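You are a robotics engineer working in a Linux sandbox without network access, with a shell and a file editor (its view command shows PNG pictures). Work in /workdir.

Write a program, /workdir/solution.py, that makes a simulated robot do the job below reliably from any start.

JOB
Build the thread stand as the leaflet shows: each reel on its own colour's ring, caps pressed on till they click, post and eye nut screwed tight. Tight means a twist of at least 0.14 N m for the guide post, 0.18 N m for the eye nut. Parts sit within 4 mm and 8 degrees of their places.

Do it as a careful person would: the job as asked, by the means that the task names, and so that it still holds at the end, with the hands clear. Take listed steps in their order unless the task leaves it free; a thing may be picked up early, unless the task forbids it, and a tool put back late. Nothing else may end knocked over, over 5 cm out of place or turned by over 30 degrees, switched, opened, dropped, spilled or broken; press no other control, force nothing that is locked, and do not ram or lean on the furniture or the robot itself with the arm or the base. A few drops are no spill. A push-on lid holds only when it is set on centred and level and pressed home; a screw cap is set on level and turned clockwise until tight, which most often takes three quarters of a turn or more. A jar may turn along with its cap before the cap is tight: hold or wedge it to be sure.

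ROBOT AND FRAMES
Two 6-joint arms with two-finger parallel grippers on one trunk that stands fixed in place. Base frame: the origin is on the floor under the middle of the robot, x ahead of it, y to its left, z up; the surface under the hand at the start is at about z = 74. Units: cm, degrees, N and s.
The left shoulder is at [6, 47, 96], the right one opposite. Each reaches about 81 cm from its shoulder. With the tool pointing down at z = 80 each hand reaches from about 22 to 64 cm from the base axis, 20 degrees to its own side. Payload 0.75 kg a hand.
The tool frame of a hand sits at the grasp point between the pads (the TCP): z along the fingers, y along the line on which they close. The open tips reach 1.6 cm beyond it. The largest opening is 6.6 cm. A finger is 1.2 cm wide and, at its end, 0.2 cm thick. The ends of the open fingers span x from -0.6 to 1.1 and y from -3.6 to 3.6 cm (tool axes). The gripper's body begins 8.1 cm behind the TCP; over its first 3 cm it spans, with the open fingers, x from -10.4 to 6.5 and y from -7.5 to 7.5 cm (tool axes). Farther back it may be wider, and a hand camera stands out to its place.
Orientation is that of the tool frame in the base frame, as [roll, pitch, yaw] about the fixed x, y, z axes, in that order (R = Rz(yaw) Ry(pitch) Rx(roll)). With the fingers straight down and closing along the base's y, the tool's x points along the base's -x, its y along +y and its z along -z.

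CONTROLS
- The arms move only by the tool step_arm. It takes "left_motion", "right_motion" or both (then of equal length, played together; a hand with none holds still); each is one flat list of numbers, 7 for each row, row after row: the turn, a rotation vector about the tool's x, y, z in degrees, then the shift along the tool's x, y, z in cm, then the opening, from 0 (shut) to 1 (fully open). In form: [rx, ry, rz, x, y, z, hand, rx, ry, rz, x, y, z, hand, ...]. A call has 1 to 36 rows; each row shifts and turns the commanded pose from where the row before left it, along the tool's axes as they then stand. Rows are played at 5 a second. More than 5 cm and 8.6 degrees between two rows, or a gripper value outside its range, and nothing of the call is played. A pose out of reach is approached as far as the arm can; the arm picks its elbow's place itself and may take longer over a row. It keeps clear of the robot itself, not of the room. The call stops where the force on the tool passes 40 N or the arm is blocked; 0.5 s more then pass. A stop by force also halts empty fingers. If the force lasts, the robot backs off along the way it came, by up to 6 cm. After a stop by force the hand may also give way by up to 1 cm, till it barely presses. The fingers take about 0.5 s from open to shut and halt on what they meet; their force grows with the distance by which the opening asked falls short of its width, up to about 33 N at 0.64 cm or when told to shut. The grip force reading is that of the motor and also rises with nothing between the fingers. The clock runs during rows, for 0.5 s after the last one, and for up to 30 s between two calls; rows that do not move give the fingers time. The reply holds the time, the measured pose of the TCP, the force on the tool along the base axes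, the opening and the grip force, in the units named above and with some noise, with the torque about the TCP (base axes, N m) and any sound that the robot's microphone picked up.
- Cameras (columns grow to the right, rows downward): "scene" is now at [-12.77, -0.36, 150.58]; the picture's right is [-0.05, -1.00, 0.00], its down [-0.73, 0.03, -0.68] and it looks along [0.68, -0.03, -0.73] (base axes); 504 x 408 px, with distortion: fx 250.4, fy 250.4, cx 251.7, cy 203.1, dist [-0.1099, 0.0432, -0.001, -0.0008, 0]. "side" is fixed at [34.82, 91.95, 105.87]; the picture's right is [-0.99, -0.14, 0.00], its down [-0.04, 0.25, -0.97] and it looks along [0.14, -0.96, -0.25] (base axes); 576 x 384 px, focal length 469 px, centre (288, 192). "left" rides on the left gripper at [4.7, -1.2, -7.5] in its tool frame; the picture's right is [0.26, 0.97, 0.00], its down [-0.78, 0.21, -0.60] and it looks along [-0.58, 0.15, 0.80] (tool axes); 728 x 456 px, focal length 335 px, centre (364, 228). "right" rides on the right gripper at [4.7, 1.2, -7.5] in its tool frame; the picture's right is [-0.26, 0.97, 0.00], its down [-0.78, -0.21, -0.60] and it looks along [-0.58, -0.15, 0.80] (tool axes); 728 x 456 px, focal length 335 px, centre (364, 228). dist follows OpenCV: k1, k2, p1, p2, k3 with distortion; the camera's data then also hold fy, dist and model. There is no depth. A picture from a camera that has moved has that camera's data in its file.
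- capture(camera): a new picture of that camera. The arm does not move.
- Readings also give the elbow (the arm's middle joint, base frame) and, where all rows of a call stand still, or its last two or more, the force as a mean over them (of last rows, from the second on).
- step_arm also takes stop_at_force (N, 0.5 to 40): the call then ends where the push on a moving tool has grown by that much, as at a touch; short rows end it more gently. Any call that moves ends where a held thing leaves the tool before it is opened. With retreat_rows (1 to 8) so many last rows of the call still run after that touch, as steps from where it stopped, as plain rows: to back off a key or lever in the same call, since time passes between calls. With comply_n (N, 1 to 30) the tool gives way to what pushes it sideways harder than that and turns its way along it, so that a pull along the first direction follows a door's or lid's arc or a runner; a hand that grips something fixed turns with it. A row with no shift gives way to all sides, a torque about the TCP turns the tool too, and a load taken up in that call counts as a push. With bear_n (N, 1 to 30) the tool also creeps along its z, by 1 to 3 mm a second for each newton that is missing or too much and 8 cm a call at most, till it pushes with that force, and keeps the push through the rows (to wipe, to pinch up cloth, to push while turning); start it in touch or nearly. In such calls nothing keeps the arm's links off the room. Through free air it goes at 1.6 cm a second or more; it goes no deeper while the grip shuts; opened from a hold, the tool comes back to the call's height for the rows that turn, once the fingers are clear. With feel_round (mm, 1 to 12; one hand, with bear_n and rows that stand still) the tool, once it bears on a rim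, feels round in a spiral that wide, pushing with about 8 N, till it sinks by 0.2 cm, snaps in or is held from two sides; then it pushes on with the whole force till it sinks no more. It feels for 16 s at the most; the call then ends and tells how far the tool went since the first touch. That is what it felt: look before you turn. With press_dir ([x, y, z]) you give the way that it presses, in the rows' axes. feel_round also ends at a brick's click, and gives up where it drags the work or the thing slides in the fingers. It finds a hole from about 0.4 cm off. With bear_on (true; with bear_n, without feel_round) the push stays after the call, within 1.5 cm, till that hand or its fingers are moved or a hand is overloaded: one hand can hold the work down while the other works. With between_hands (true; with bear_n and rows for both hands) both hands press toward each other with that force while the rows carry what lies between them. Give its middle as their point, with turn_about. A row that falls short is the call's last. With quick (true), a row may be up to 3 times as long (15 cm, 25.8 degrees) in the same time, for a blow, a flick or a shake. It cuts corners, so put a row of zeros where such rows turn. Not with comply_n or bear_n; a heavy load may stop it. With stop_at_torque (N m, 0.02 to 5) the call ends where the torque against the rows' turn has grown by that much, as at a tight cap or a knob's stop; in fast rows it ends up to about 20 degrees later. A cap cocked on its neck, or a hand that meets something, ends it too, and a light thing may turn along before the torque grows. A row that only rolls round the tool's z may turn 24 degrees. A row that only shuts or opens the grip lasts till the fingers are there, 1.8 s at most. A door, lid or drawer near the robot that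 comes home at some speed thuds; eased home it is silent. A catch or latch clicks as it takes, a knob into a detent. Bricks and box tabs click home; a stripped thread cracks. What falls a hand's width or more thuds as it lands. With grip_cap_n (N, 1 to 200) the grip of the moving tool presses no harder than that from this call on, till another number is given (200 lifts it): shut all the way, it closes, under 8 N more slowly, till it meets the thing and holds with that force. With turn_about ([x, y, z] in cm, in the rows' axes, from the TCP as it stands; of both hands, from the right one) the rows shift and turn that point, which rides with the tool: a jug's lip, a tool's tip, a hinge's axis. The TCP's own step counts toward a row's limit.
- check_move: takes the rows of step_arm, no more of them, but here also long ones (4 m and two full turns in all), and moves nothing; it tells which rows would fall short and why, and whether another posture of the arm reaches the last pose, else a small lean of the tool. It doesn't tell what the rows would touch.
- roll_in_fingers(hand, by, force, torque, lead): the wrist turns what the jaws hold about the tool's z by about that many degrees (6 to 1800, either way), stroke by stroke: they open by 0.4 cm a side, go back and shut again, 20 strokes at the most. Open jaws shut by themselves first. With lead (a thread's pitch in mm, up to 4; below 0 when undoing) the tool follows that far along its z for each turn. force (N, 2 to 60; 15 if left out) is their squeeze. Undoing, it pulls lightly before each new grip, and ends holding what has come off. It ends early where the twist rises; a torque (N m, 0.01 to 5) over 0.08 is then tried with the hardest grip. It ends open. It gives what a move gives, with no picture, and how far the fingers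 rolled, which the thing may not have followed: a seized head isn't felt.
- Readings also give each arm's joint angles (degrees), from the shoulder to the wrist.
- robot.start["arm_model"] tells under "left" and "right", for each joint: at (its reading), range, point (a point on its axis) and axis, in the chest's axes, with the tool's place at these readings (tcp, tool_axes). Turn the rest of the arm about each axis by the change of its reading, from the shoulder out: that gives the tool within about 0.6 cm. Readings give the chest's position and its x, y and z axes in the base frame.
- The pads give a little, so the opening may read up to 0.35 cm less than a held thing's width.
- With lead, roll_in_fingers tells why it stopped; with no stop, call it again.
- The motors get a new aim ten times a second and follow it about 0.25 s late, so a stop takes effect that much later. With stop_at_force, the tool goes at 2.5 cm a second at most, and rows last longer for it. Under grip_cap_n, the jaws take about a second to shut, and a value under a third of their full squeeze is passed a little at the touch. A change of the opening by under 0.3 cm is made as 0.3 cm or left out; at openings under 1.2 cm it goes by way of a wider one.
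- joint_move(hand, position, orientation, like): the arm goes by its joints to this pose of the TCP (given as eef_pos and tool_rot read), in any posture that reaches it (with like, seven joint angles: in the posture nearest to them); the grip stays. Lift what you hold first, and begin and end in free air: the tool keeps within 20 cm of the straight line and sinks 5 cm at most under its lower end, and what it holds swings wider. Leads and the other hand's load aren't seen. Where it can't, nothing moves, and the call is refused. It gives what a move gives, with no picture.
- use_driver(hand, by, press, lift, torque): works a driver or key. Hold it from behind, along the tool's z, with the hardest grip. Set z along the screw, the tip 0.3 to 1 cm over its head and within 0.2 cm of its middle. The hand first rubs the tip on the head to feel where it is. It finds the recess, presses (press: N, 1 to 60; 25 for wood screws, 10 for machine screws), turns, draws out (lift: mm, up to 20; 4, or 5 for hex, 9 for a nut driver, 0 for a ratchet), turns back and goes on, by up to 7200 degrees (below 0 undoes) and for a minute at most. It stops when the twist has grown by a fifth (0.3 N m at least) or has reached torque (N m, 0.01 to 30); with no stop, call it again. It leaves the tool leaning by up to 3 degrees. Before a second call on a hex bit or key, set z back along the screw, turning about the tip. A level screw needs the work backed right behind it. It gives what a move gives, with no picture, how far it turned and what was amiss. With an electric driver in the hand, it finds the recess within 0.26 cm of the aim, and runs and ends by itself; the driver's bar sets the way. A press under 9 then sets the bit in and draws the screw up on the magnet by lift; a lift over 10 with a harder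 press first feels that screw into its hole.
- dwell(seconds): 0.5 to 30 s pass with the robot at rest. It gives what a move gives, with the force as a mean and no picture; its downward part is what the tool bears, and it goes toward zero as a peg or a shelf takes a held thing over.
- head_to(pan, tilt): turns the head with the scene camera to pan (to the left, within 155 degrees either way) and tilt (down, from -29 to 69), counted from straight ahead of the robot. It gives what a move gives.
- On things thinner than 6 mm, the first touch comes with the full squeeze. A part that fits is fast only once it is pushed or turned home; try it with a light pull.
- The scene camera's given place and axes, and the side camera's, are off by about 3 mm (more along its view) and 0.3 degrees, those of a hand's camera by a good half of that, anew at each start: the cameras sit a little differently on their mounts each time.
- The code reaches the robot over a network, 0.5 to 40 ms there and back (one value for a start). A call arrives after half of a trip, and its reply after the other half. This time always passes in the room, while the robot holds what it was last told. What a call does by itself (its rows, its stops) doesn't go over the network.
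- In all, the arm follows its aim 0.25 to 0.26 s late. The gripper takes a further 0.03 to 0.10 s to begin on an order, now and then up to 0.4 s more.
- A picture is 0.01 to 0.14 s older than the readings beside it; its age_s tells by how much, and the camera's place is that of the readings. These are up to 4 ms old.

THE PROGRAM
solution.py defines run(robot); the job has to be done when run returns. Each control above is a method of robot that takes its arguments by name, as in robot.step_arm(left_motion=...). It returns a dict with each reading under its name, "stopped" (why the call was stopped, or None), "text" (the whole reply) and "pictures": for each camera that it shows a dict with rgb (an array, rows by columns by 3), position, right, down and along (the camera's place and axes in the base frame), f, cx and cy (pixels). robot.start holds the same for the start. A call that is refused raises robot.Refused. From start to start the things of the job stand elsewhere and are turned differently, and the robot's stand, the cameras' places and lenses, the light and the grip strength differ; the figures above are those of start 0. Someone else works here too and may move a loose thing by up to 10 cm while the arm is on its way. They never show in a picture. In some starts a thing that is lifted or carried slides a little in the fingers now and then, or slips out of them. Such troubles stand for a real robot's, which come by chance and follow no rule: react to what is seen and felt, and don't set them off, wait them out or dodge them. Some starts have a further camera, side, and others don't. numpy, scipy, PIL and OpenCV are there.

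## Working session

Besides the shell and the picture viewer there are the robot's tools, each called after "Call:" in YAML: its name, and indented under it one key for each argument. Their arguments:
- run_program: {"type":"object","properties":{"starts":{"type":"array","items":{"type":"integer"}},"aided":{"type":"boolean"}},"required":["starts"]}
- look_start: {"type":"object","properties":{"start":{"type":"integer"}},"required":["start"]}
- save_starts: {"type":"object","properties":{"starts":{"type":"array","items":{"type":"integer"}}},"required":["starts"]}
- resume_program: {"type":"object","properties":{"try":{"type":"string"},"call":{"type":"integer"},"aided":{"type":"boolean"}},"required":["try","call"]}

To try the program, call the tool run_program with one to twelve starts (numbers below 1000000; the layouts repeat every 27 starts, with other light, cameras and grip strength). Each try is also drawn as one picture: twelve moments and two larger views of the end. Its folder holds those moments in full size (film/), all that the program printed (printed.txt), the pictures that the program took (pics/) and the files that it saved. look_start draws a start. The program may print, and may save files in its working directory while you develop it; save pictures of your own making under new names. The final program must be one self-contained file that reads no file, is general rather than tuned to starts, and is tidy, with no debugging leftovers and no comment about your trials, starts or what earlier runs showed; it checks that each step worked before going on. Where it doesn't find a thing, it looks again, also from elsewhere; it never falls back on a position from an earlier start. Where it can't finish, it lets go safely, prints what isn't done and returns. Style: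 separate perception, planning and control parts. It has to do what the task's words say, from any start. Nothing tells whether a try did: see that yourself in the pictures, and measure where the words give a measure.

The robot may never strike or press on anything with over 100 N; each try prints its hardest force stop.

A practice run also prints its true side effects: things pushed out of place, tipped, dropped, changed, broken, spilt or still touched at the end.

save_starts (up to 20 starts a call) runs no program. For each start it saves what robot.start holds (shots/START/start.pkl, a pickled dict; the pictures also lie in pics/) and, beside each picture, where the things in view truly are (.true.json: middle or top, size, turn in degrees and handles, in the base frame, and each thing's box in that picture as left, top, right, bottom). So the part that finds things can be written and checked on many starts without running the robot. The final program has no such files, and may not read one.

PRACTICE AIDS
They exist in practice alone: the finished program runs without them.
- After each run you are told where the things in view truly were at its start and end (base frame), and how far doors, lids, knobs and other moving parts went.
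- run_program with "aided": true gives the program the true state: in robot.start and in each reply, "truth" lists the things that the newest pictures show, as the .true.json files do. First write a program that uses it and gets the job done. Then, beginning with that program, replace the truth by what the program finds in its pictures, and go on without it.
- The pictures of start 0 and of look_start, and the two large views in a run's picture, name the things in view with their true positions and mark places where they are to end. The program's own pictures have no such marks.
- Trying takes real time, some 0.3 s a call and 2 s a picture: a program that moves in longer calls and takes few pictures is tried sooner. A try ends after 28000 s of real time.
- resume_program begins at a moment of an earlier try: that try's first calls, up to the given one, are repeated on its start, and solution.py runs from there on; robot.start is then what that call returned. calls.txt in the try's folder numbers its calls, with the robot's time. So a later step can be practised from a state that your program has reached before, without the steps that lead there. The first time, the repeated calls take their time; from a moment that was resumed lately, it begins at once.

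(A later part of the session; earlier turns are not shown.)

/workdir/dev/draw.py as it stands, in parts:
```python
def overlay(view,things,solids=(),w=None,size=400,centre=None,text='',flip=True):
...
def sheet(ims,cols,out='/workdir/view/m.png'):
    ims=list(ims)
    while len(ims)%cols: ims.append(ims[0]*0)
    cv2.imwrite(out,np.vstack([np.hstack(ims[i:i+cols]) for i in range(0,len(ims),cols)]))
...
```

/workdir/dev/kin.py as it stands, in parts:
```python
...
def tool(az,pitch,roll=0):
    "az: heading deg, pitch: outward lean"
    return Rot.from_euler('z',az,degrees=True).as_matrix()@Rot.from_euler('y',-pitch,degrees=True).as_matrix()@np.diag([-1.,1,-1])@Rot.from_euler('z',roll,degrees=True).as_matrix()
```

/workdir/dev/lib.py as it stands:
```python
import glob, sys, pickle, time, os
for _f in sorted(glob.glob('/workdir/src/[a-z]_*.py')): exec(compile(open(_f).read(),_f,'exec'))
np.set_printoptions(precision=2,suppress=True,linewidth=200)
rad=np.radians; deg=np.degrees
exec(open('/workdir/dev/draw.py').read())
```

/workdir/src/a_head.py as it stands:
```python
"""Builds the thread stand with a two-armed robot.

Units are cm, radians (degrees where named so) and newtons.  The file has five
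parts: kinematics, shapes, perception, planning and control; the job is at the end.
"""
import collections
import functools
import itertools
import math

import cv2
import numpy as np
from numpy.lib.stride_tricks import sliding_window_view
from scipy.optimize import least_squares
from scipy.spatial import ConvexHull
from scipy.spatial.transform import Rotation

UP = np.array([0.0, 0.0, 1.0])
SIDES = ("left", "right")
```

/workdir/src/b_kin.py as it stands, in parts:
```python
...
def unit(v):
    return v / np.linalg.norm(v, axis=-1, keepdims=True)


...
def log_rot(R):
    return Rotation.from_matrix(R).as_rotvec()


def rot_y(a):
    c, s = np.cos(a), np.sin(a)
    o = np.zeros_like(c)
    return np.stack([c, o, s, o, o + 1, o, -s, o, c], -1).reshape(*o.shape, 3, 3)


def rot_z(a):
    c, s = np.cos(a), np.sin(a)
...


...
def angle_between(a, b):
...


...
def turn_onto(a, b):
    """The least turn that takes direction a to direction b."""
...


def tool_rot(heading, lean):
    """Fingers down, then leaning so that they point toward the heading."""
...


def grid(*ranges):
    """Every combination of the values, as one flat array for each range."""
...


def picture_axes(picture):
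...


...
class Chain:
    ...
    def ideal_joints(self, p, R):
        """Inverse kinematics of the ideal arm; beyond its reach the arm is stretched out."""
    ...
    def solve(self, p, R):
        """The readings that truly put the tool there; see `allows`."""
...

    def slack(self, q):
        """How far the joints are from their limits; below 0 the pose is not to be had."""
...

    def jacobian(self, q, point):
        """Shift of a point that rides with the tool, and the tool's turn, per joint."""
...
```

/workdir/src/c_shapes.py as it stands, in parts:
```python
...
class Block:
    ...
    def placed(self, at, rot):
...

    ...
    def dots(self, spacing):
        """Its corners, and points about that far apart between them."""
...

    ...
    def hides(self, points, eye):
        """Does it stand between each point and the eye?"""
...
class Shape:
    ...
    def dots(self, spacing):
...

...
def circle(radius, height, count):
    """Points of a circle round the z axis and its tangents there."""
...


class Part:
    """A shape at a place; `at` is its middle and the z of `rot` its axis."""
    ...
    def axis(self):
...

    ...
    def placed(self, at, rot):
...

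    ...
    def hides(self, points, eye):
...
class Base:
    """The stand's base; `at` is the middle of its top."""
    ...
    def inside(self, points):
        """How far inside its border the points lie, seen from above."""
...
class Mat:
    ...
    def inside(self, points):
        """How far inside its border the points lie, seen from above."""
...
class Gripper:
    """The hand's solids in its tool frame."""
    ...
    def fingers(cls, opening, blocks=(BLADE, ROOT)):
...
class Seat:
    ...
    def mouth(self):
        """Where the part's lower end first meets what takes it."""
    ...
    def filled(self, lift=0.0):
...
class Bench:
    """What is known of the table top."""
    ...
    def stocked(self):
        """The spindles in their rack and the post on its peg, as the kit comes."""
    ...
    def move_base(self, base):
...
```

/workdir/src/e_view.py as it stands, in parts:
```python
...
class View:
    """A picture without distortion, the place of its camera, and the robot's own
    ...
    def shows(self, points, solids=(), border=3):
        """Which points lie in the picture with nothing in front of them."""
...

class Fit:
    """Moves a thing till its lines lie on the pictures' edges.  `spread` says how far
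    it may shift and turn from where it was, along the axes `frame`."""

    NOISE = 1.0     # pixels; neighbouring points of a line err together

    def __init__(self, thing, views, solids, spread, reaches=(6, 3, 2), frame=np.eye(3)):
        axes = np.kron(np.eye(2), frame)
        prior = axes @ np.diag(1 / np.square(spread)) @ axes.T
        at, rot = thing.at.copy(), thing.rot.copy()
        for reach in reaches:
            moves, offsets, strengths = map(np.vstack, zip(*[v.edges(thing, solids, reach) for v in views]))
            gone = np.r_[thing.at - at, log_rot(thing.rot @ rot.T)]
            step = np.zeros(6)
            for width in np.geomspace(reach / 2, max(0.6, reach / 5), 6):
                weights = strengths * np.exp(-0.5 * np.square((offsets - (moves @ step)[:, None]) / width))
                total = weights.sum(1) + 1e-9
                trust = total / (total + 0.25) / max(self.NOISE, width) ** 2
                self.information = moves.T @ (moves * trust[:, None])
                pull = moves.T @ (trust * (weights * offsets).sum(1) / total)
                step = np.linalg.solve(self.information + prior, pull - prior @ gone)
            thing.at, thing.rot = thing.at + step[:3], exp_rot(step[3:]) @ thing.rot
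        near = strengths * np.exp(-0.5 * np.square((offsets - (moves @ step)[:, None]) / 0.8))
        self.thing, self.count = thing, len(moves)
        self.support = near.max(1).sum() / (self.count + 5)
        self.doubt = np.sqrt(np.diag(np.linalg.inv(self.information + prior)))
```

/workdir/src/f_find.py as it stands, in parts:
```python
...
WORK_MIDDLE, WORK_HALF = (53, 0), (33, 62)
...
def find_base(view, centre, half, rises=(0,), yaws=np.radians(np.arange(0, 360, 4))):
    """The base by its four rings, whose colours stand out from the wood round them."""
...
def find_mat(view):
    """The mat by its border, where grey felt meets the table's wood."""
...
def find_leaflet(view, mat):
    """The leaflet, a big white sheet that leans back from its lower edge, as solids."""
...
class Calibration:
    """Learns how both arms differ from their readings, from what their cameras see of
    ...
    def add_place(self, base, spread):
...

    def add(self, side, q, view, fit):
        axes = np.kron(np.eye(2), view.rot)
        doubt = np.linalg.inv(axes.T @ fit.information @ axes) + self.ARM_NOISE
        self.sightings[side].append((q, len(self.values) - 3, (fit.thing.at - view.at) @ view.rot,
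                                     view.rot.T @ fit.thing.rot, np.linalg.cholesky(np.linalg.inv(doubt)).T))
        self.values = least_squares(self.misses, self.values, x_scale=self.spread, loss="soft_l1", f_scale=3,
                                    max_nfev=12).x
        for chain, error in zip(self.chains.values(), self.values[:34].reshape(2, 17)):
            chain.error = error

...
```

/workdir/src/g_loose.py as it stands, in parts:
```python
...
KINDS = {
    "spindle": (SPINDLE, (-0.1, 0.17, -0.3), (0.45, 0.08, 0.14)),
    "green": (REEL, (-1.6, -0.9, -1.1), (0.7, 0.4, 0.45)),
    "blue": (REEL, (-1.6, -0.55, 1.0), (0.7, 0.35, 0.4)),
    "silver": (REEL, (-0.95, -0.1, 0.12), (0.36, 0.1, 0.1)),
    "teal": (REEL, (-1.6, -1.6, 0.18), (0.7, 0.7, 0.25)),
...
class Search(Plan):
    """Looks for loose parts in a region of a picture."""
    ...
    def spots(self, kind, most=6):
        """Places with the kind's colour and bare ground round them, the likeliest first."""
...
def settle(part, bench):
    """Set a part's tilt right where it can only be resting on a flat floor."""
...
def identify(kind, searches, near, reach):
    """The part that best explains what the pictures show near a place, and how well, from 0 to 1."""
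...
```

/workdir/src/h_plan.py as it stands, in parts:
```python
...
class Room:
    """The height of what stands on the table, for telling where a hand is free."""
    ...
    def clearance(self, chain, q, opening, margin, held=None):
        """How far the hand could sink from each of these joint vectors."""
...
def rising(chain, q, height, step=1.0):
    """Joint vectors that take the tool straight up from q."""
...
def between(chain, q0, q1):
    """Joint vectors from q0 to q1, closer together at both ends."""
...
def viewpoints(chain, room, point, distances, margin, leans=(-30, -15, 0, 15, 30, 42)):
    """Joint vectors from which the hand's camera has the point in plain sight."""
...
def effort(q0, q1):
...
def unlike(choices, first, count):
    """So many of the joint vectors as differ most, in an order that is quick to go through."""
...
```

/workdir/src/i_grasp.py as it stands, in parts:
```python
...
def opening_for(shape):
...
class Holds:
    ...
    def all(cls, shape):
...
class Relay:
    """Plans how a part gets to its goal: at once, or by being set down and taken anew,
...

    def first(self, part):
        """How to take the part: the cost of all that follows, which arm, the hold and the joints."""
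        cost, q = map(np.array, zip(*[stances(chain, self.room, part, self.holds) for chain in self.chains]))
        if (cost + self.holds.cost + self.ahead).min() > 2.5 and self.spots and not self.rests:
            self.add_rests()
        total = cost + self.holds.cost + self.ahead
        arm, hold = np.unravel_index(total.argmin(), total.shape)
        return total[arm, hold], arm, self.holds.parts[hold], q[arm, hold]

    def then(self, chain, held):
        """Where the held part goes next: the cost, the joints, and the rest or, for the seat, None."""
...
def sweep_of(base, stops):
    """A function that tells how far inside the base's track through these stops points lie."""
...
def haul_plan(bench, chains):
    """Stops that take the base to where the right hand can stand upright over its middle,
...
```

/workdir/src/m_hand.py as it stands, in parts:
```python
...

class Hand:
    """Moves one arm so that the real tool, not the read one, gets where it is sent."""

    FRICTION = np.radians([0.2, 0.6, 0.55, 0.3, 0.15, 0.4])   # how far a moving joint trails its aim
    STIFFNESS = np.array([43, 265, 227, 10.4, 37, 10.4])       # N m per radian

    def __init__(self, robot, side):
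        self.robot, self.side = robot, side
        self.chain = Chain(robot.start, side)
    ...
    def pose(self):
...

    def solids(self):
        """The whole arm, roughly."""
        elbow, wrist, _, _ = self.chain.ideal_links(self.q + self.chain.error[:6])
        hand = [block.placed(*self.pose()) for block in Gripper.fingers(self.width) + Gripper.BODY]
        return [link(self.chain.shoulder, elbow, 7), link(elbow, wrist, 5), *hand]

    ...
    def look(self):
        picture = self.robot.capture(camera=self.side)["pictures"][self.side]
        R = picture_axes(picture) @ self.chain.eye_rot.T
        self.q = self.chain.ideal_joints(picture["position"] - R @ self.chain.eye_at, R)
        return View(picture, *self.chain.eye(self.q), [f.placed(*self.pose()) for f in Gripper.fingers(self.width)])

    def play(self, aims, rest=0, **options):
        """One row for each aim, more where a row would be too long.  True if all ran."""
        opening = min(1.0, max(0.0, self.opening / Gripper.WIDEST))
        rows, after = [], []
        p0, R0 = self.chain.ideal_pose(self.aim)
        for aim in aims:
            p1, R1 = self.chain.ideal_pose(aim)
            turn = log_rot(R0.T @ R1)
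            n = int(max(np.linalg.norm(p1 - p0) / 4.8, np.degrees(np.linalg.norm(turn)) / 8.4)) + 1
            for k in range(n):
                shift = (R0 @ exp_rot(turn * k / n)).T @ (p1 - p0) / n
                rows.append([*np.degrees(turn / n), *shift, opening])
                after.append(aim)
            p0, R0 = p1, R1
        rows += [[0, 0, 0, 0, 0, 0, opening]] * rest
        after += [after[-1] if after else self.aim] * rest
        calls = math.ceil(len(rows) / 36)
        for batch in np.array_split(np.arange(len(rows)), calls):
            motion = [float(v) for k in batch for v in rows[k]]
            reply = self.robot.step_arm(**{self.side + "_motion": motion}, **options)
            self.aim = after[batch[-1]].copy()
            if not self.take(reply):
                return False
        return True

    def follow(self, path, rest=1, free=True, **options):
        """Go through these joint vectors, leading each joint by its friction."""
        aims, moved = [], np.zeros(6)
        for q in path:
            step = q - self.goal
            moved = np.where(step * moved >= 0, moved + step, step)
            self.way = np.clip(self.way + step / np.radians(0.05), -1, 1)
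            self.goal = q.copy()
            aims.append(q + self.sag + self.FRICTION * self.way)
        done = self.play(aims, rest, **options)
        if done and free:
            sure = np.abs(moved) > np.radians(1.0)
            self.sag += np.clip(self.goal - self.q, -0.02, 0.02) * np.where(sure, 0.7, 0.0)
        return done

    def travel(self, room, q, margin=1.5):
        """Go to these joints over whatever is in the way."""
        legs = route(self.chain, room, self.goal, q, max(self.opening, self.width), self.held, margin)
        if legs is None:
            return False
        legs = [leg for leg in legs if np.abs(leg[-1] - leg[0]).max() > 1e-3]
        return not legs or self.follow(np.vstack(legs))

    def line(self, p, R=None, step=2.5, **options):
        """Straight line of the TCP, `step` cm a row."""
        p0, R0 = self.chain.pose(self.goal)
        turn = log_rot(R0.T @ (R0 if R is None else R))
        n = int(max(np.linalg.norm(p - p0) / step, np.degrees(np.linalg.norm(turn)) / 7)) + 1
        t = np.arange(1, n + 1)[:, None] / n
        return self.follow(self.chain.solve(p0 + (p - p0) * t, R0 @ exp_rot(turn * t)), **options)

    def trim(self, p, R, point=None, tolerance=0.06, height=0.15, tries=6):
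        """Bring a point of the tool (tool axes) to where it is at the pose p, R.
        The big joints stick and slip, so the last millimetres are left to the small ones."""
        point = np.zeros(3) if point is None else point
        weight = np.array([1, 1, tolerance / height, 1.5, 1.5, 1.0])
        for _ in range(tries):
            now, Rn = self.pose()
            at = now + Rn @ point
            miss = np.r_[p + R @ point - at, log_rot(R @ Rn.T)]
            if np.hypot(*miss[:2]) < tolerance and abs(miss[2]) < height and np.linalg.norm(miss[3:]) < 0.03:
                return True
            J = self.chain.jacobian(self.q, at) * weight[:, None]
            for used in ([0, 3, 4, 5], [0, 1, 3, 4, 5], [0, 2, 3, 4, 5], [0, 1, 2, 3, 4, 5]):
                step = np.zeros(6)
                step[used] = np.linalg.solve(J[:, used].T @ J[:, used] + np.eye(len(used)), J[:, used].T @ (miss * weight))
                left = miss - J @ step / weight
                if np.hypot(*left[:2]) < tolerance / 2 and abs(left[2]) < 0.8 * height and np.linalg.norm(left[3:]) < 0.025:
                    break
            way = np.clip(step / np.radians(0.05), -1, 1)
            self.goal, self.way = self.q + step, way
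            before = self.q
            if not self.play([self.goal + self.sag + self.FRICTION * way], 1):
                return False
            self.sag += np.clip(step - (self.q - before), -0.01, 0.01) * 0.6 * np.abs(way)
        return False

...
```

```bash
cd /workdir; cat >> src/i_grasp.py <<'EOF'


def tool_for(held, part, R):
    """The tool pose, turned as little as can be from R, that has the held part where `part` is."""
    R = turn_onto(R @ held.axis, part.axis) @ R
    return part.at - R @ held.at, R


def standoff(chain, room, whole_room, q, opening, least, held=None):
    """The shift back from q to where the hand has its goal in view and a free straight way to it."""
    p, R = chain.pose(q)
    up = unit(UP - R[2, 1] * R[:, 1])
    for share, distance in itertools.product((0.75, 0.4, 0), least + np.arange(0, 5, 1.5)):
        back = distance * unit(up - share * (up + R[:, 2]))
        path = chain.solve(p + np.linspace(0.1, 1, 7)[:, None] * back, R)
        if (chain.slack(path).min() > 0.01 and room.clearance(chain, path, opening, 0.2).min() > 0
                and whole_room.clearance(chain, path[-1:], opening, 0.8, held)[0] > 0.5):
            return back
    return least * up
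EOF
python - <<'EOF'
s=open('/workdir/src/m_hand.py').read()
old=s[s.index("    def trim(self"):]
new='''    def trim(self, p, R, point, tolerance=0.06, height=0.15, slide=UP, tries=6):
        """Bring a point of the tool to where it is at the pose p, R, or up to `height`
        above or below that along `slide`.  The big joints stick and slip, so the last
        millimetres are left to the small ones."""
        shear = np.eye(6)
        shear[:2, 2] = -slide[:2] / slide[2]
        for _ in range(tries):
            at = self.place(point)
            miss = shear @ np.r_[p + R @ point - at, log_rot(R @ self.pose()[1].T)]
            if np.hypot(*miss[:2]) < tolerance and abs(miss[2]) < height and np.linalg.norm(miss[3:5]) < 0.03:
                return True
            weight = np.array([1, 1, 0.02 if abs(miss[2]) < 0.8 * height else 0.5, 1.5, 1.5, 1.0])
            J = shear @ self.chain.jacobian(self.q, at) * weight[:, None]
            for used in ([0, 3, 4, 5], [0, 1, 3, 4, 5], [0, 2, 3, 4, 5], [0, 1, 2, 3, 4, 5]):
                step = np.zeros(6)
                step[used] = np.linalg.solve(J[:, used].T @ J[:, used] + np.eye(len(used)), J[:, used].T @ (miss * weight))
                left = miss - J @ step / weight
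                if np.hypot(*left[:2]) < tolerance / 2 and abs(left[2]) < 0.9 * height and np.linalg.norm(left[3:5]) < 0.025:
                    break
            way = np.clip(step / np.radians(0.05), -1, 1)
            self.goal, self.way = self.q + step, way
            before = self.q
            self.play([self.goal + self.sag + self.FRICTION * way], 1)
            self.sag += np.clip(step - (self.q - before), -0.01, 0.01) * 0.6 * np.abs(way)
        return False

    def dip(self, point):
        """How a point of the tool moves, per cm that it sinks, when the shoulder alone is lowered."""
        way = self.chain.jacobian(self.q, self.place(point))[:3, 1]
        return way / -way[2]

    def peck(self, point, z):
        """Lower a point of the tool to that height, or onto what is in the way, with a few
        newtons.  One joint alone does it, so that friction can't bend the way."""
        self.goal, self.way = self.q.copy(), np.eye(6)[1]
        at = self.place(point)
        self.goal[1] += (z - at[2]) / self.chain.jacobian(self.q, at)[2, 1]
        aims = np.linspace(self.q, self.goal, 4)[1:] + self.sag + self.FRICTION * self.way
        self.play(aims, 1)

    def load(self, point, force):
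        """The lead that the joints need to push with that force at a point of the tool."""
        return self.chain.jacobian(self.q, self.place(point))[:3].T @ force / 100 / self.STIFFNESS

    def bear(self, point, R, z, force, done=lambda: False, step=0.35):
        """Take a point of the tool straight down toward that height, pushing harder
        where it sticks, until it stays with that force or `done` says so."""
        line, drift, push = self.place(point)[:2], np.zeros(2), 0.0
        for _ in range(int((self.place(point)[2] - z) / step) + 12):
            before = self.place(point)
            sink = np.clip(before[2] - z, 0.1, step)
            self.goal = self.chain.solve(np.r_[line + drift, before[2] - sink] - R @ point, R)
            self.way = np.clip((self.goal - self.q) / np.radians(0.1), -1, 1)
            self.play([self.goal + self.sag + self.FRICTION * self.way + self.load(point, -push * UP)], 1)
            after = self.place(point)
            drift = np.clip(drift + 0.5 * (line - after[:2]), -0.3, 0.3)
            stuck = before[2] - after[2] < 0.4 * step
            if done() or after[2] < z - 0.3 or (stuck and push >= force):
                break
            push = min(force, push + 4.0 * stuck)

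    def relax(self):
        """Stop pushing, and stay."""
        self.goal, self.way = self.q.copy(), np.zeros(6)
        self.play([self.goal + self.sag], 1)

    def grip(self, opening, **options):
        self.opening = opening
        self.play([], 4, **options)
        return self.width
'''
s=s.replace(old,new)
s=s.replace('''    def solids(self):
        """The whole arm''','''    def place(self, point):
        """Where a point of the tool is."""
        p, R = self.pose()
        return p + R @ point

    def solids(self):
        """The whole arm''')
# stops become exceptions
s=s.replace('''class Hand:''','''class Trouble(Exception):
    """A step didn't work."""


class Hand:''')
s=s.replace('''"""One row for each aim, more where a row would be too long.  True if all ran."""''','''"""One row for each aim, more where a row would be too long."""''')
s=s.replace('''            if not self.take(reply):
                return False
        return True
''','''            if not self.take(reply):
                raise Trouble(f"the {self.side} hand stopped: {reply['stopped'] or 'out of reach'}")
''')
s=s.replace('''        done = self.play(aims, rest, **options)
        if done and free:''','''        self.play(aims, rest, **options)
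        if free:''')
s=s.replace('''np.where(sure, 0.7, 0.0)
        return done
''','''np.where(sure, 0.7, 0.0)
''')
s=s.replace('''        if legs is None:
            return False
        legs = [leg for leg in legs if np.abs(leg[-1] - leg[0]).max() > 1e-3]
        return not legs or self.follow(np.vstack(legs))
''','''        if legs is None:
            raise Trouble(f"the {self.side} hand found no free way")
        legs = [leg for leg in legs if np.abs(leg[-1] - leg[0]).max() > 1e-3]
        if legs:
            self.follow(np.vstack(legs))
''')
s=s.replace("        return self.follow(self.chain.solve(p0 + (p - p0) * t","        self.follow(self.chain.solve(p0 + (p - p0) * t")
s=s.replace('''        return View(picture, *self.chain.eye(self.q), [f.placed(*self.pose()) for f in Gripper.fingers(self.width)])''','''        return HandView(picture, self.chain, self.q, self.width)''')
open('/workdir/src/m_hand.py','w').write(s)
s=open('/workdir/src/e_view.py').read()
s=s.replace('''class Fit:''','''class HandView(View):
    """A hand camera's picture, with the joint readings that it was taken at."""

    def __init__(self, picture, chain, q, width):
        super().__init__(picture, *chain.eye(q))
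        self.chain, self.q, self.width = chain, q, width
        self.update()

    def update(self):
        """Place the camera by what is now known of the arm."""
        self.at, self.rot = self.chain.eye(self.q)
        self.own = [finger.placed(*self.chain.pose(self.q)) for finger in Gripper.fingers(self.width)]
        return self


class Fit:''')
open('/workdir/src/e_view.py','w').write(s)
s=open('/workdir/src/g_loose.py').read()
s+='''

def follow_up(part, views, screens, spread=0.4):
    """Fit a part that should be about where it was.  True if the pictures show it there."""
    fit = Fit(part, views, screens, [spread, spread, 0.25, 0.08, 0.08, 0.08], (12, 8, 5, 3, 2))
    return fit.support > 0.42 and fit.count > 25


def held_in(view, held, spread=0.2):
    """Where a part is between the fingers, in the tool frame, and how well it shows there."""
    p, R = view.chain.pose(view.q)
    best = None
    starts = itertools.product((0, -0.4, 0.4), (0, -0.4, 0.4), (0, -0.2, 0.2))
    for x, z, pitch in starts:
        part = Part(held.shape, Gripper.PAD + [x, 0, z] + rot_y(pitch) @ (held.at - Gripper.PAD),
                    rot_y(pitch) @ held.axis, held.kind).placed(p, R)
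        fit = Fit(part, [view], [], [spread, 0.1, spread, 0.04, 0.5 * spread, 0.04], (12, 8, 5, 3, 2), R)
        if best is None or fit.support > best.support + 0.05:
            best = fit
        if best.support > 0.6:
            break
    return best.thing.placed(-R.T @ p, R.T), best.support
'''
open('/workdir/src/g_loose.py','w').write(s)
EOF
cat > src/p_job.py <<'EOF'


# =============================================================================
# The job
# =============================================================================

class Scout:
    """Both hands, what they know of the bench, and how they find out."""

    def __init__(self, robot):
        self.robot = robot
        self.hands = [Hand(robot, side) for side in SIDES]
        self.chains = [hand.chain for hand in self.hands]
        self.calibration = Calibration(dict(zip(SIDES, self.chains)))
        self.bench = None
        self.album = []     # the hands' pictures so far

    def room(self, *without):
        return Room(self.bench.solids(*without))

    def parked(self, hand):
        return hand.chain.ideal_joints(hand.chain.shoulder * [1, 1.08, 1] + [25, 0, 8], tool_rot(0.0, 0.0))

    def is_parked(self, hand):
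        return np.abs(hand.goal - self.parked(hand)).max() < 0.1

    def park(self, *hands):
        for hand in hands:
            if not self.is_parked(hand):
                hand.travel(self.room(), self.parked(hand))

    def move(self, hand, q, margin=1.5):
        """One hand works at a time, while the other waits at its side of the table."""
        self.park(*[other for other in self.hands if other is not hand])
        hand.travel(self.room(), q, margin)

    def overview(self):
        picture = self.robot.capture(camera="scene")["pictures"]["scene"]
        return View(picture, picture["position"], picture_axes(picture), [s for h in self.hands for s in h.solids()])

    def find_bench(self):
        for hand in self.hands:
            up = rising(hand.chain, hand.goal, max(0.0, 106 - hand.pose()[0][2]), 2.0)
            hand.opening = Gripper.WIDEST
            hand.follow(np.vstack([up, between(hand.chain, up[-1], self.parked(hand))]))
        for pan, tilt in ((0, 50), (12, 44), (-12, 56)):
            self.robot.head_to(pan=pan, tilt=tilt)
            view = self.overview()
            mat, base = find_mat(view), find_base(view, WORK_MIDDLE, WORK_HALF)
            if mat and base:
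                Fit(base, [view], [], [0.5, 0.5, 0.01, 0.001, 0.001, 0.05], (4, 3))
                self.bench = Bench(mat, base, find_leaflet(view, mat))
                self.bench.loose = self.bench.stocked()
                return
        raise Trouble("the kit isn't to be seen")

    def sight_base(self, view, doubt):
        """Fit the base's rings in a hand's picture; `doubt` is how far off it may seem to be."""
        base = self.bench.base
        yaw = math.atan2(base.rot[1, 0], base.rot[0, 0])
        seen = find_base(view, base.at[:2], (10 + doubt, 10 + doubt), np.arange(-doubt, doubt + 0.1, 1.0),
                         yaw + np.radians(np.arange(-2 * doubt, 2 * doubt + 1, 3)))
        if seen is None:
            return None
        fit = Fit(seen, [view], self.bench.screens(base), [2, 2, 2, 0.1, 0.1, 0.1], (10, 7, 5, 3, 2, 2))
        return fit if fit.support > 0.6 and fit.count > 150 else None

    def calibrate(self, hand):
        """Look at the base from postures that differ widely, the first ones from well above it."""
        for distances, margin, doubt in (((32, 38), 7, 6), ((20, 26, 32), 3, 2)):
            choices = viewpoints(hand.chain, self.room(), self.bench.base.at, distances, margin)
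            choices = choices[np.abs(choices[:, 3]) < 1.5]
            for q in unlike(choices, hand.goal, 7) if doubt < 6 else choices[np.argsort(effort(hand.goal, choices))[:12:6]]:
                self.move(hand, q, margin)
                self.album.append(hand.look())
                fit = self.sight_base(self.album[-1], doubt)
                if fit:
                    self.calibration.add(hand.side, self.album[-1], fit)
                    self.bench.base = self.calibration.base
        if len(self.calibration.sightings[hand.side]) < 5:
            raise Trouble(f"the {hand.side} hand can't make out the base")

    def refine_mat(self):
        bench = self.bench
        others = [part for part in bench.loose if part.shape not in (SPINDLE, POST)]
        Fit(bench.mat, [view.update() for view in self.album], bench.screens(), [0.7, 0.7, 0.01, 0.001, 0.001, 0.02], (12, 8, 5, 3))
        bench.loose = bench.stocked() + others

    def look_at(self, place, count=2, distances=(20, 24)):
        """Pictures of a place by one hand, from directions that differ."""
        room, screens = self.room(), [s for s in self.bench.screens() if s.gap(place) > 0.3]
        probes = place + np.vstack([circle(1.2, 0, 6)[0], [0, 0, 0]])
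        options = []
        for hand in self.hands:
            q = viewpoints(hand.chain, room, place, distances, 2.5, (-30, -15, 0, 15, 30))
            eyes = np.reshape([hand.chain.eye(one)[0] for one in q], (-1, 3))
            cost = effort(hand.goal, q) + 6 * (1 - unit(eyes - place)[:, 2]) + 2 * self.is_parked(hand)
            for i in np.argsort(cost)[:40]:
                hidden = np.any([screen.hides(probes, eyes[i]) for screen in screens], 0).mean()
                options.append((cost[i] + 8 * hidden, 8 * hidden, hand, q[i], unit(eyes[i] - place)))
        views = []
        while options and len(views) < count:
            _, _, hand, q, sight = min(options, key=lambda option: option[0])
            self.move(hand, q, 2.5)
            views.append(hand.look())
            options = [(effort(q, o[3]) + o[1] + 3 * (1 - o[4][2]), *o[1:]) for o in options
                       if o[2] is hand and angle_between(o[4], sight) > 0.33]
        return views

    def notice(self, views, place):
        """Bring what is known of the loose parts round a place up to date."""
        bench = self.bench

        def in_view(point):
            around = [s for s in bench.screens() if s.gap(point) > 1.5]
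            return [v for v in views if v.shows(point[None], around, border=35)[0]]

        leads = []
        for part in [p for p in bench.loose if np.linalg.norm((p.at - place)[:2]) < 12 and in_view(p.at)]:
            again = copy.copy(part)
            bench.loose.remove(part)
            if follow_up(again, in_view(part.at), bench.screens()):
                settle(again, bench)
                bench.loose.append(again)
            else:
                leads.append((2, part.kind, part.at))
        for view in views:
            search = Search(view, bench, bench.screens(), place[:2], (14, 14), 0.25)
            leads += [(value, kind, at) for kind in bench.missing() for value, at in search.spots(kind, 3) if value > 0.2]
        leads += [(0, kind, place) for kind in bench.missing()]
        tried = []
        for _, kind, at in sorted(leads, key=lambda lead: (KINDS[lead[1]][0] is not REEL, -lead[0])):
            fresh = all(k != kind or np.linalg.norm(at - a) > 1.2 for k, a in tried)
            if fresh and kind in bench.missing() and in_view(at) and all(p.gap(at) > 0.2 for p in bench.loose):
                tried.append((kind, at))
                half = 5 + KINDS[kind][0].length / 2
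                searches = [Search(view, bench, bench.screens(), at[:2], (half, half), 0.1) for view in in_view(at)]
                score, part = identify(kind, searches, at, 1.8)
                if score > 0.45 and all(other.gap(part.dots(1.0)).min() > -0.4 for other in bench.loose):
                    bench.loose.append(part)

    def study(self, place):
        views = self.look_at(place)
        self.notice(views, place)
        return views

    def hunt(self, wanted=None):
        """Find the parts whose places aren't known: first where the head's camera sees
        their colours, then wherever else they could lie.  Gives the pictures taken."""
        bench, views = self.bench, []

        def missing():
            return [kind for kind in bench.missing() if wanted in (None, kind)]

        self.park(*self.hands)
        search = Search(self.overview(), bench, bench.screens(), WORK_MIDDLE, WORK_HALF, 0.3)
        leads = [(value, kind, at) for kind in missing() for value, at in search.spots(kind)]
        for x, y in zip(*grid(np.arange(29.0, 68, 12.5), np.arange(-45.0, 46, 15))):
            at = np.array([x, y, Bench.FELT + 1])
            near = np.linalg.norm(search.points - at, axis=-1) < 9
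            if all(s.gap(at) > 0 for s in bench.leaflet):
                leads.append((0.05 * (1 - search.clear[near].mean()) * (bench.base.inside(at) < 0), None, at))
        last = self.hands[1].pose()[0]
        while missing():
            leads = [(value, kind, at) for value, kind, at in leads
                     if kind is None or kind in missing() and all(part.gap(at) > 1.0 for part in bench.loose)]
            if not leads:
                break
            likely = min(0.5, 0.8 * max(value for value, _, _ in leads))
            lead = min((lead for lead in leads if lead[0] >= likely),
                       key=lambda lead: np.linalg.norm(lead[2] - last) + 40 * (lead[2][1] * last[1] < 0))
            last = lead[2]
            leads = [other for other in leads if np.linalg.norm(other[2] - last) > 2]
            views += self.study(last)
        return views

    def refit_base(self, views):
        """Follow the base, with all that is on it, to where these pictures show it."""
        base = copy.copy(self.bench.base)
        fit = Fit(base, views, self.bench.screens(self.bench.base) + self.carried(views[-1]),
                  [0.3, 0.3, 0.2, 0.006, 0.006, 0.03], (14, 9, 5, 3, 2))
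        if fit.count > 40 and fit.support < 0.45:
            self.relocate_base()
            raise Trouble("the base wasn't where it had been")
        if fit.count > 40:
            self.bench.move_base(base)

    def carried(self, view):
        return [hand.held.placed(*hand.chain.pose(view.q)) for hand in self.hands if hand.held]

    def relocate_base(self):
        self.park(*self.hands)
        view = self.overview()
        base = find_base(view, WORK_MIDDLE, WORK_HALF)
        if base:
            self.bench.move_base(base)
        views = self.look_at(self.bench.base.at + 1.5 * UP, 1, (26, 30))
        fit = views and self.sight_base(views[0], 3)
        if not fit:
            raise Trouble("the base isn't to be seen")
        self.bench.move_base(Base([*fit.thing.at[:2], Bench.BASE_TOP], rot_z(math.atan2(*fit.thing.rot[1::-1, 0]))))

    def survey(self):
        self.find_bench()
        self.calibration.add_place(self.bench.base, 0.6)
        for hand in self.hands:
            self.calibrate(hand)
        self.refine_mat()
        self.album += self.hunt()
        self.refine_mat()
EOF
cat > src/q_work.py <<'EOF'


class Mover(Scout):
    """Takes things and sets them down."""

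    def reach_for(self, hand, part, hold, q, room):
        """Bring the open fingers round a part, following it by sight."""
        bench = self.bench
        hand.opening = opening_for(part.shape)
        p, R = hand.chain.pose(q)
        back = standoff(hand.chain, room, self.room(), q, hand.opening, 4.5)
        self.move(hand, hand.chain.solve(p + back, R))
        planned, views = copy.copy(part), []
        for away in (1.8, 0):
            views.append(hand.look())
            seen = copy.copy(part)
            if not follow_up(seen, views, bench.screens(part)):
                self.study(planned.at)
                raise Trouble(f"the {part.shape.name} wasn't where it had been")
            settle(seen, bench)
            part.at, part.rot = seen.at, seen.rot
            if np.linalg.norm(part.at - planned.at) > 1.2 or angle_between(part.axis, planned.axis) > 0.25:
                raise Trouble(f"the {part.shape.name} lies otherwise than planned for")
            p, R = tool_for(hold, part, R)
            hand.line(p + away * unit(back), R, 1.2)
        hand.trim(p, R, Gripper.PAD, 0.1, 0.12, tries=4)

    def take(self, hand, part, hold, q, room):
        self.reach_for(hand, part, hold, q, room)
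        p, R = hand.pose()
        held = part.placed(-R.T @ p, R.T)
        hand.held = Part(part.shape, held.at * [1, 0, 1], held.axis * [1, 0, 1], part.kind)
        self.bench.loose.remove(part)
        hand.grip(0)
        self.check_grip(hand)
        hand.line(p + 3.5 * UP, R, 1.0)
        self.check_held(hand, hand.look())

    def check_grip(self, hand):
        if abs(hand.width - 2 * hand.held.shape.radius + 0.1) > 0.35:
            raise Trouble(f"the {hand.held.shape.name} isn't between the fingers as it should be")

    def check_held(self, hand, view):
        self.check_grip(hand)
        held, support = held_in(view, hand.held)
        if support > 0.3:
            hand.held = held

    def let_go(self, hand):
        """Open the fingers and draw them back from the part.  Gives the part as it was left."""
        hand.relax()
        part = hand.held.placed(*hand.pose())
        hand.held = None
        hand.grip(opening_for(part.shape))
        p, R = hand.pose()
        room = self.room()
        back = standoff(hand.chain, room, Room(self.bench.solids() + [part]), hand.q, hand.opening, 4.5)
        hand.line(p + back, R, 1.2)
        return part

    def set_down(self, hand, rest, q):
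        p, R = hand.chain.pose(q)
        self.move(hand, hand.chain.solve(p + 2.5 * UP, R))
        self.check_held(hand, hand.look())
        p, R = tool_for(hand.held, rest, R)
        hand.line(p + 0.35 * UP, R, 1.0)
        hand.peck(hand.held.at, rest.at[2] - 0.45)
        part = self.let_go(hand)
        self.bench.loose.append(part)
        seen = copy.copy(part)
        if follow_up(seen, [hand.look()], self.bench.screens(part)):
            settle(seen, self.bench)
            part.at, part.rot = seen.at, seen.rot
        else:
            self.study(part.at)

    def carry(self, parts, seat=None, avoid=None):
        """Take the handiest of the parts, and bring it one stage on.  Gives the hand and
        the joints for the seat once it is held so that it can go there."""
        plans = []
        for part in parts:
            relay = Relay(self.chains, self.bench, part, seat, avoid)
            plans.append((*relay.first(part, direct=len(parts) > 1), part, relay))
        cost, arm, hold, q, part, relay = min(plans, key=lambda plan: plan[0])
        if cost > 2.5 and len(parts) > 1:
            cost, arm, hold, q, part, relay = min(((*r.first(p), p, r) for *_, p, r in plans), key=lambda plan: plan[0])
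        if not np.isfinite(cost):
            raise Trouble(f"no hand can get at the {part.shape.name}")
        hand = self.hands[arm]
        self.take(hand, part, hold, q, relay.room)
        cost, q, rest = relay.then(hand.chain, hand.held)
        if not np.isfinite(cost):
            raise Trouble(f"the {part.shape.name} can't be set down as it is held")
        if rest is None:
            return hand, q
        self.set_down(hand, rest, q)
        return None

    def haul(self, stops):
        """Draw the base over the mat by its stud."""
        bench = self.bench
        room, plans = self.room(bench.base), []
        heading, lean = grid(np.radians(np.arange(0, 360, 15)), np.radians(np.arange(-36, 37, 6)))
        R = tool_rot(heading, lean)
        for hand in self.hands:
            cost = np.abs(lean) + 0.02 * np.linalg.norm(stops[-1] - hand.chain.shoulder)
            for at in (*stops, bench.base.at + 6 * UP, bench.base.at):
                q = hand.chain.solve(at + 0.45 * UP - R @ Gripper.PAD, R)
                cost = cost + np.where(hand.chain.slack(q) > 0.1, 0.05 * np.abs(q[:, 3]), np.inf)
                cost = cost + np.where(room.clearance(hand.chain, q, 2.4, 1.0) > 0.5, 0, np.inf)
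            plans.append((cost.min(), hand, R[cost.argmin()]))
        cost, hand, R = min(plans, key=lambda plan: plan[0])
        if not np.isfinite(cost):
            raise Trouble("no hand can draw the base nearer")

        def over_stud(height):
            return bench.base.at + height * UP - R @ Gripper.PAD

        hand.opening = 2.4
        self.move(hand, hand.chain.solve(over_stud(6), R))
        self.refit_base([hand.look()])
        hand.line(over_stud(0.45), R, 1.2)
        hand.trim(over_stud(0.45), R, Gripper.PAD, 0.1, 0.12, tries=4)
        try:
            if abs(hand.grip(0) - 2 * STUD.radius) > 0.3:
                raise Trouble("the fingers missed the base's stud")
            for stop in stops:
                hand.draw(Gripper.PAD, R, stop + 0.45 * UP, 0.6 if stop is stops[-1] else 1.5)
        finally:
            hand.relax()
            bench.move_base(Base([*hand.place(Gripper.PAD)[:2], Bench.BASE_TOP], bench.base.rot))
            hand.grip(2.4)
            hand.line(hand.pose()[0] + 5 * UP, step=1.5)
        self.relocate_base()

    def bring_base_near(self):
        """The hands can stand upright, as screwing needs, only over the near part of the mat."""
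        bench = self.bench
        stops = haul_plan(bench, self.chains)
        sweep = sweep_of(bench.base, stops)
        in_the_way = [p for p in bench.loose if p.shape not in (POST, SPINDLE) and sweep(p.dots(1.0)).max() > -1.5]
        if in_the_way:
            self.carry(in_the_way[:1], avoid=sweep)
            return False
        self.haul(stops)
        return True
EOF
python - <<'EOF'
s=open('/workdir/src/m_hand.py').read()
s=s.replace('''    def relax(self):''','''    def draw(self, point, R, goal, tolerance):
        """Pull a gripped thing along until a point of the tool is at the goal."""
        start = self.place(point)
        lead = np.zeros(3)
        for _ in range(int(np.linalg.norm(goal - start)) + 14):
            at = self.place(point)
            if np.linalg.norm((goal - at)[:2]) < tolerance:
                return
            along = unit(goal - start)
            ahead = start + along * min((at - start) @ along + 1.2, np.linalg.norm(goal - start))
            self.goal = self.chain.solve(ahead + lead - R @ point, R)
            self.play(np.linspace(self.aim, self.goal + self.sag, 3)[1:])
            lead = lead + 0.6 * (ahead - self.place(point)) * [1, 1, 0]
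            if np.linalg.norm(lead) > 7:
                break
        raise Trouble("the thing that is being drawn is stuck")

    def relax(self):''')
open('/workdir/src/m_hand.py','w').write(s)
s=open('/workdir/src/i_grasp.py').read()
s=s.replace('''    def first(self, part):''','''    def first(self, part, direct=False):''')
s=s.replace("> 2.5 and self.spots and not self.rests:","> 2.5 and self.spots and not self.rests and not direct:")
open('/workdir/src/i_grasp.py','w').write(s)
s=open('/workdir/src/f_find.py').read()
s=s.replace("def add(self, side, q, view, fit):","def add(self, side, view, fit):").replace("append((q, len(self.values)","append((view.q, len(self.values)")
open('/workdir/src/f_find.py','w').write(s)
s=open('/workdir/src/a_head.py').read()
s=s.replace("import functools","import copy\nimport functools")
open('/workdir/src/a_head.py','w').write(s)
EOF
cat > src/r_build.py <<'EOF'


class Builder(Mover):
    """Puts the parts into their seats."""

    PUSH = {SPINDLE: 14, REEL: 0, CAP: 24, POST: 4, DISC: 4, NUT: 4}
    SEARCH = np.array([[0, 0], [0, 0], [1, 0], [-1, 0], [0, 1], [0, -1], [1, 1], [-1, -1], [1, -1], [-1, 1], [2, 0], [-2, 0]])

    def sight_seat(self, hand, seat, views):
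        """Take a picture, and find in it the seat and the part that is to go there."""
        views.append(hand.look())
        self.check_held(hand, views[-1])
        self.refit_base(views[-2:])
        if seat.host:
            host = copy.copy(seat.host.part)
            screens = self.bench.screens(seat.host.part) + self.carried(views[-1])
            fit = Fit(host, views[-2:], screens, [0.1, 0.1, 0.03, 0.02, 0.02, 0.001], (6, 4, 3, 2))
            if fit.support > 0.4:
                seat.host.part = host

    def enter(self, hand, seat, q):
        """Get the held part's lower end into the seat's mouth.  Gives that end, as a
        point of the tool, and the tool's axes."""
        R = hand.chain.pose(q)[1]
        sign = np.sign((R @ hand.held.axis)[2])

        def aim(height, shift=np.zeros(3)):
            goal = seat.filled(seat.depth + height)
            return tool_for(hand.held, Part(seat.shape, goal.at + shift, sign * UP), R)

        def tip():
            return hand.held.at - sign * seat.shape.length / 2 * hand.held.axis

        p, R = aim(0.4)
        room = self.room()
        back = standoff(hand.chain, room, room, hand.chain.solve(p, R), hand.width, 2.2, hand.held)
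        self.move(hand, hand.chain.solve(p + back, R))
        views = []
        self.sight_seat(hand, seat, views)
        for offset in self.SEARCH:
            dip = hand.dip(tip())
            hand.line(*aim(0, -0.4 * dip), 1.0)
            self.sight_seat(hand, seat, views)
            toward = unit((seat.mouth() - views[-1].at) * [1, 1, 0])
            shift = 0.11 * (offset[0] * toward + offset[1] * np.cross(UP, toward))
            p, R = aim(0, shift - 0.4 * dip)
            hand.trim(p, R, tip(), 0.15 if seat.shape is REEL else 0.05, 0.22, dip)
            self.note("hover", hand, seat, tip(), shift, views)
            hand.peck(tip(), seat.mouth()[2] - 0.55)
            self.note("peck", hand, seat, tip(), shift, views)
            if hand.place(tip())[2] < seat.mouth()[2] - 0.2:
                return tip(), R
            hand.goal = hand.q.copy()
            hand.line(hand.pose()[0] + 1.0 * UP, step=0.5)
        raise Trouble(f"the {seat.shape.name} won't go in")

    def insert(self, hand, seat, q):
        tip, R = self.enter(hand, seat, q)
        hand.sounds = ""
        hand.bear(tip, R, seat.mouth()[2] - seat.depth, self.PUSH[seat.shape], lambda: "snap" in hand.sounds,
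                  0.8 if seat.shape is REEL else 0.35)
        self.note("bear", hand, seat, tip, None, None)
        if seat.shape in (POST, NUT):
            self.screw(hand, seat, tip)
        part = self.let_go(hand)
        seen = seat.filled()
        view = hand.look()
        shown = follow_up(seen, [view], self.bench.screens(), 0.15)
        self.note("seen", hand, seat, seen, shown, [view])
        seat.part = seat.filled()

    def install(self, seat):
        parts = [part for part in self.bench.loose if part.kind == seat.kind]
        if not parts:
            self.hunt(seat.kind)
            return False
        ready = self.carry(parts, seat)
        if ready:
            self.insert(ready[0], seat, ready[1])
        return bool(seat.part)
EOF
cat > dev/harness.py <<'EOF'
exec(open('/workdir/dev/lib.py').read())
import traceback
class Rec:
    def __init__(s,robot): s.r=robot; s.start=robot.start; s.Refused=robot.Refused; s.n=0; s.truth=None; s.time=0; s.log=[]
    def __getattr__(s,n):
        def f(**k):
            r=getattr(s.r,n)(**k); s.n+=1
            if n!='capture':
                s.time=r['time']
                x=[l for l in r['text'].split('\n') if not l.startswith(('left_','right_','chest','head','time','left joints','right joints'))]
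                if x or r['stopped']: print('   #%d'%s.n,n,r['stopped'],str(x)[:260])
            s.truth=r.get('truth') or s.truth
            return r
        return f
def fmt(v): return '['+' '.join('%.2f'%x for x in v)+']'
def dump(w,name):
    r=w.robot; w.robot=None
    for h in w.hands: h.robot=None; h.reply={k:v for k,v in h.reply.items() if k not in('pictures','truth')}
    al=w.album; w.album=[]
    def plain(o):
        if isinstance(o,Shape): return ('shape',o.name)
        if isinstance(o,type) and o.__module__ not in('numpy','builtins') or isinstance(o,type) and o.__name__ in globals(): return ('class',o.__name__)
    class P(pickle.Pickler):
        def persistent_id(s,o): return plain(o)
    P(open(name,'wb')).dump((r.n,{k:v for k,v in w.__dict__.items() if not callable(v)}))
    w.robot=r; w.album=al
    for h in w.hands: h.robot=r
def undump(name,r,cls):
    class U(pickle.Unpickler):
        def persistent_load(s,i): return globals()[i[1].upper()] if i[0]=='shape' else globals()[i[1]]
    n,d=U(open(name,'rb')).load(); w=cls.__new__(cls); w.__dict__.update(d); w.robot=r
    for h in w.hands: h.robot=r
    if r: r.n=n
    return w
SHOTS=[]
def shot(view,things,solids,text,**k):
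    SHOTS.append(overlay(view,things,solids,size=260,text=text,**k))
def flush():
    for i in range(0,len(SHOTS),30): sheet(SHOTS[i:i+30],6,'sheet%d.jpg'%(i//30))
def instrument(r):
    g=globals()
    def wrap(cls,name,before=None,after=None):
        f=getattr(cls,name)
        def h(self,*a,**k):
            if before: before(self,*a)
            out=f(self,*a,**k)
            if after: after(self,out,*a)
            return out
        setattr(cls,name,h)
    def lean(c,q): return int(deg(math.acos(min(1,-c.pose(q)[1][2,2]))))
    def pitch(h): return int(deg(math.atan2(-h.axis[0],-h.axis[2])))
    wrap(Mover,'take',lambda s,h,p,hold,q,room:print('#%d t%d take'%(r.n,r.time),p.kind,h.side,fmt(p.at),fmt(p.axis),'lean',lean(h.chain,q),'pitch',pitch(hold),'hold',fmt(hold.at)),
         lambda s,o,h,*a:print('    held',fmt(h.held.at),pitch(h.held),'w',h.width))
    wrap(Mover,'set_down',lambda s,h,rest,q:print('#%d set_down'%r.n,fmt(rest.at),fmt(rest.axis),'lean',lean(h.chain,q)),lambda s,o,*a:print('    left',fmt(s.bench.loose[-1].at),fmt(s.bench.loose[-1].axis)))
    wrap(Scout,'study',None,lambda s,o,p:print('#%d t%d study'%(r.n,r.time),fmt(p),len(o),'missing',s.bench.missing()))
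    wrap(Mover,'haul',lambda s,st:print('#%d t%d haul'%(r.n,r.time),fmt(s.bench.base.at),[fmt(x) for x in st]),lambda s,o,st:print('    base',fmt(s.bench.base.at)))
    hi=g['held_in']
    def held_in(view,held,*a):
        out=hi(view,held,*a); p=out[0].placed(*view.chain.pose(view.q)); d=out[0].at-held.at
        if np.abs(d).max()>0.06 or out[1]<0.55: print('      in hand moved',fmt(d),'%.1f deg sup %.2f'%(deg(angle_between(out[0].axis,held.axis)),out[1])); shot(view,[p],[],'#%d held %.2f'%(r.n,out[1]))
        return out
    g['held_in']=held_in
    fu=g['follow_up']
    def follow_up(part,views,screens,*a):
        at=part.at.copy(); out=fu(part,views,screens,*a)
        if not out or np.linalg.norm(part.at-at)>0.4: print('      follow_up',part.kind,out,fmt(part.at-at)); shot(views[-1],[part],screens,'#%d follow %s'%(r.n,out))
        return out
    g['follow_up']=follow_up
    def note(s,tag,h,seat,tip,shift,views):
        if tag=='seen': print('    seen',shift,fmt(tip.at-seat.filled().at),'%.1f'%deg(angle_between(tip.axis,UP))); return
        e=h.place(tip)-seat.mouth(); d=h.dip(tip); rad_=unit((seat.mouth()-h.chain.shoulder)*[1,1,0]); tan=np.cross(UP,rad_)
        if tag=='hover':
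            m=e+d*e[2]; print('    #%d hover arc-miss r %.2f t %.2f h %.2f'%(r.n,m@rad_,m@tan,e[2]),'shift',fmt([shift@rad_,shift@tan]),end='')
            shot(views[-1],[h.held.placed(*views[-1].chain.pose(views[-1].q)),seat.host.part if seat.host else s.bench.base],[],'#%d %s'%(r.n,seat.kind),centre=seat.mouth(),w=int(3*335/np.linalg.norm(seat.mouth()-views[-1].at)))
        else: print('  ' if tag=='peck' else '    ',tag,'r %.2f t %.2f z %.2f'%(e@rad_,e@tan,e[2]),'F',h.force)
    Builder.note=note
EOF
cat > solution.py <<'EOF'
exec(open('/workdir/dev/harness.py').read())
def screw(self,hand,seat,tip):
    r=self.robot; z0=hand.place(tip)[2]; m=seat.mouth()
    def st(t): print('     ',t,fmt(hand.place(tip)-m),'j6 %.0f'%deg(hand.q[5]),'lag %.1f'%deg(hand.aim[5]-hand.q[5]),'M',hand.reply[hand.side+'_moment'],hand.force,hand.width)
    dump(self,'screw_%s.pkl'%seat.kind); print('DUMP',r.n)
    hand.relax(); st('start'); at=hand.place(tip); R=hand.pose()[1]; turned=0
    while True:
        path=[]
        for a in rad(turned+np.arange(8,41,8)):
            R1=rot_z(-a)@R; path.append(hand.chain.solve(np.r_[at[:2],hand.place(tip)[2]-0.25]-R1@tip,R1))
        path=np.array(path)
        if hand.chain.slack(path).min()<0.02 or np.abs(path[0]-hand.q).max()>1: break
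        hand.follow(path,free=False); turned+=40; st('turn %d'%turned)
        if deg(hand.aim[5]-hand.q[5])>3: break
    hand.relax(); a=hand.place(tip); hand.goal=hand.q.copy(); hand.line(hand.pose()[0]+0.5*UP,step=0.2,free=False); st('pull'); hand.line(hand.pose()[0]-(hand.place(tip)-a)[2]*UP-0.1*UP,step=0.2,free=False); st('back')
    for i in range(3):
        rep=r.roll_in_fingers(hand=hand.side,by=1200,force=20,torque=0.24,lead=1.0); hand.take(rep,True); st('roll')
        if rep['stopped']: break
def run(robot):
    r=Rec(robot); instrument(r); w=Builder(r); Builder.screw=screw
    try:
        w.survey(); print('#%d t%d surveyed'%(r.n,r.time),[(p.kind,p.at.round(1).tolist(),int(deg(math.acos(p.axis[2])))) for p in w.bench.loose[5:]]); dump(w,'surveyed.pkl')
        for i in range(8):
            try:
                if w.bring_base_near(): break
            except Trouble as t: print('TROUBLE',t)
        dump(w,'hauled.pkl'); print('DUMP',r.n)
        B=w.bench; sp,re,ca,po,di,nu=B.steps
        for seat in sp[:2]+re[:2]+ca[:2]+po+di+nu:
            for i in range(5):
                try:
                    if w.install(seat): break
                except Trouble as t:
                    print('TROUBLE',t)
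                    if any(h.held for h in w.hands): raise
    except Exception: traceback.print_exc(file=sys.stdout)
    flush(); print('t',r.time)
EOF
python -c "exec(open('/workdir/solution.py').read())"
```

```text
(no output)
```

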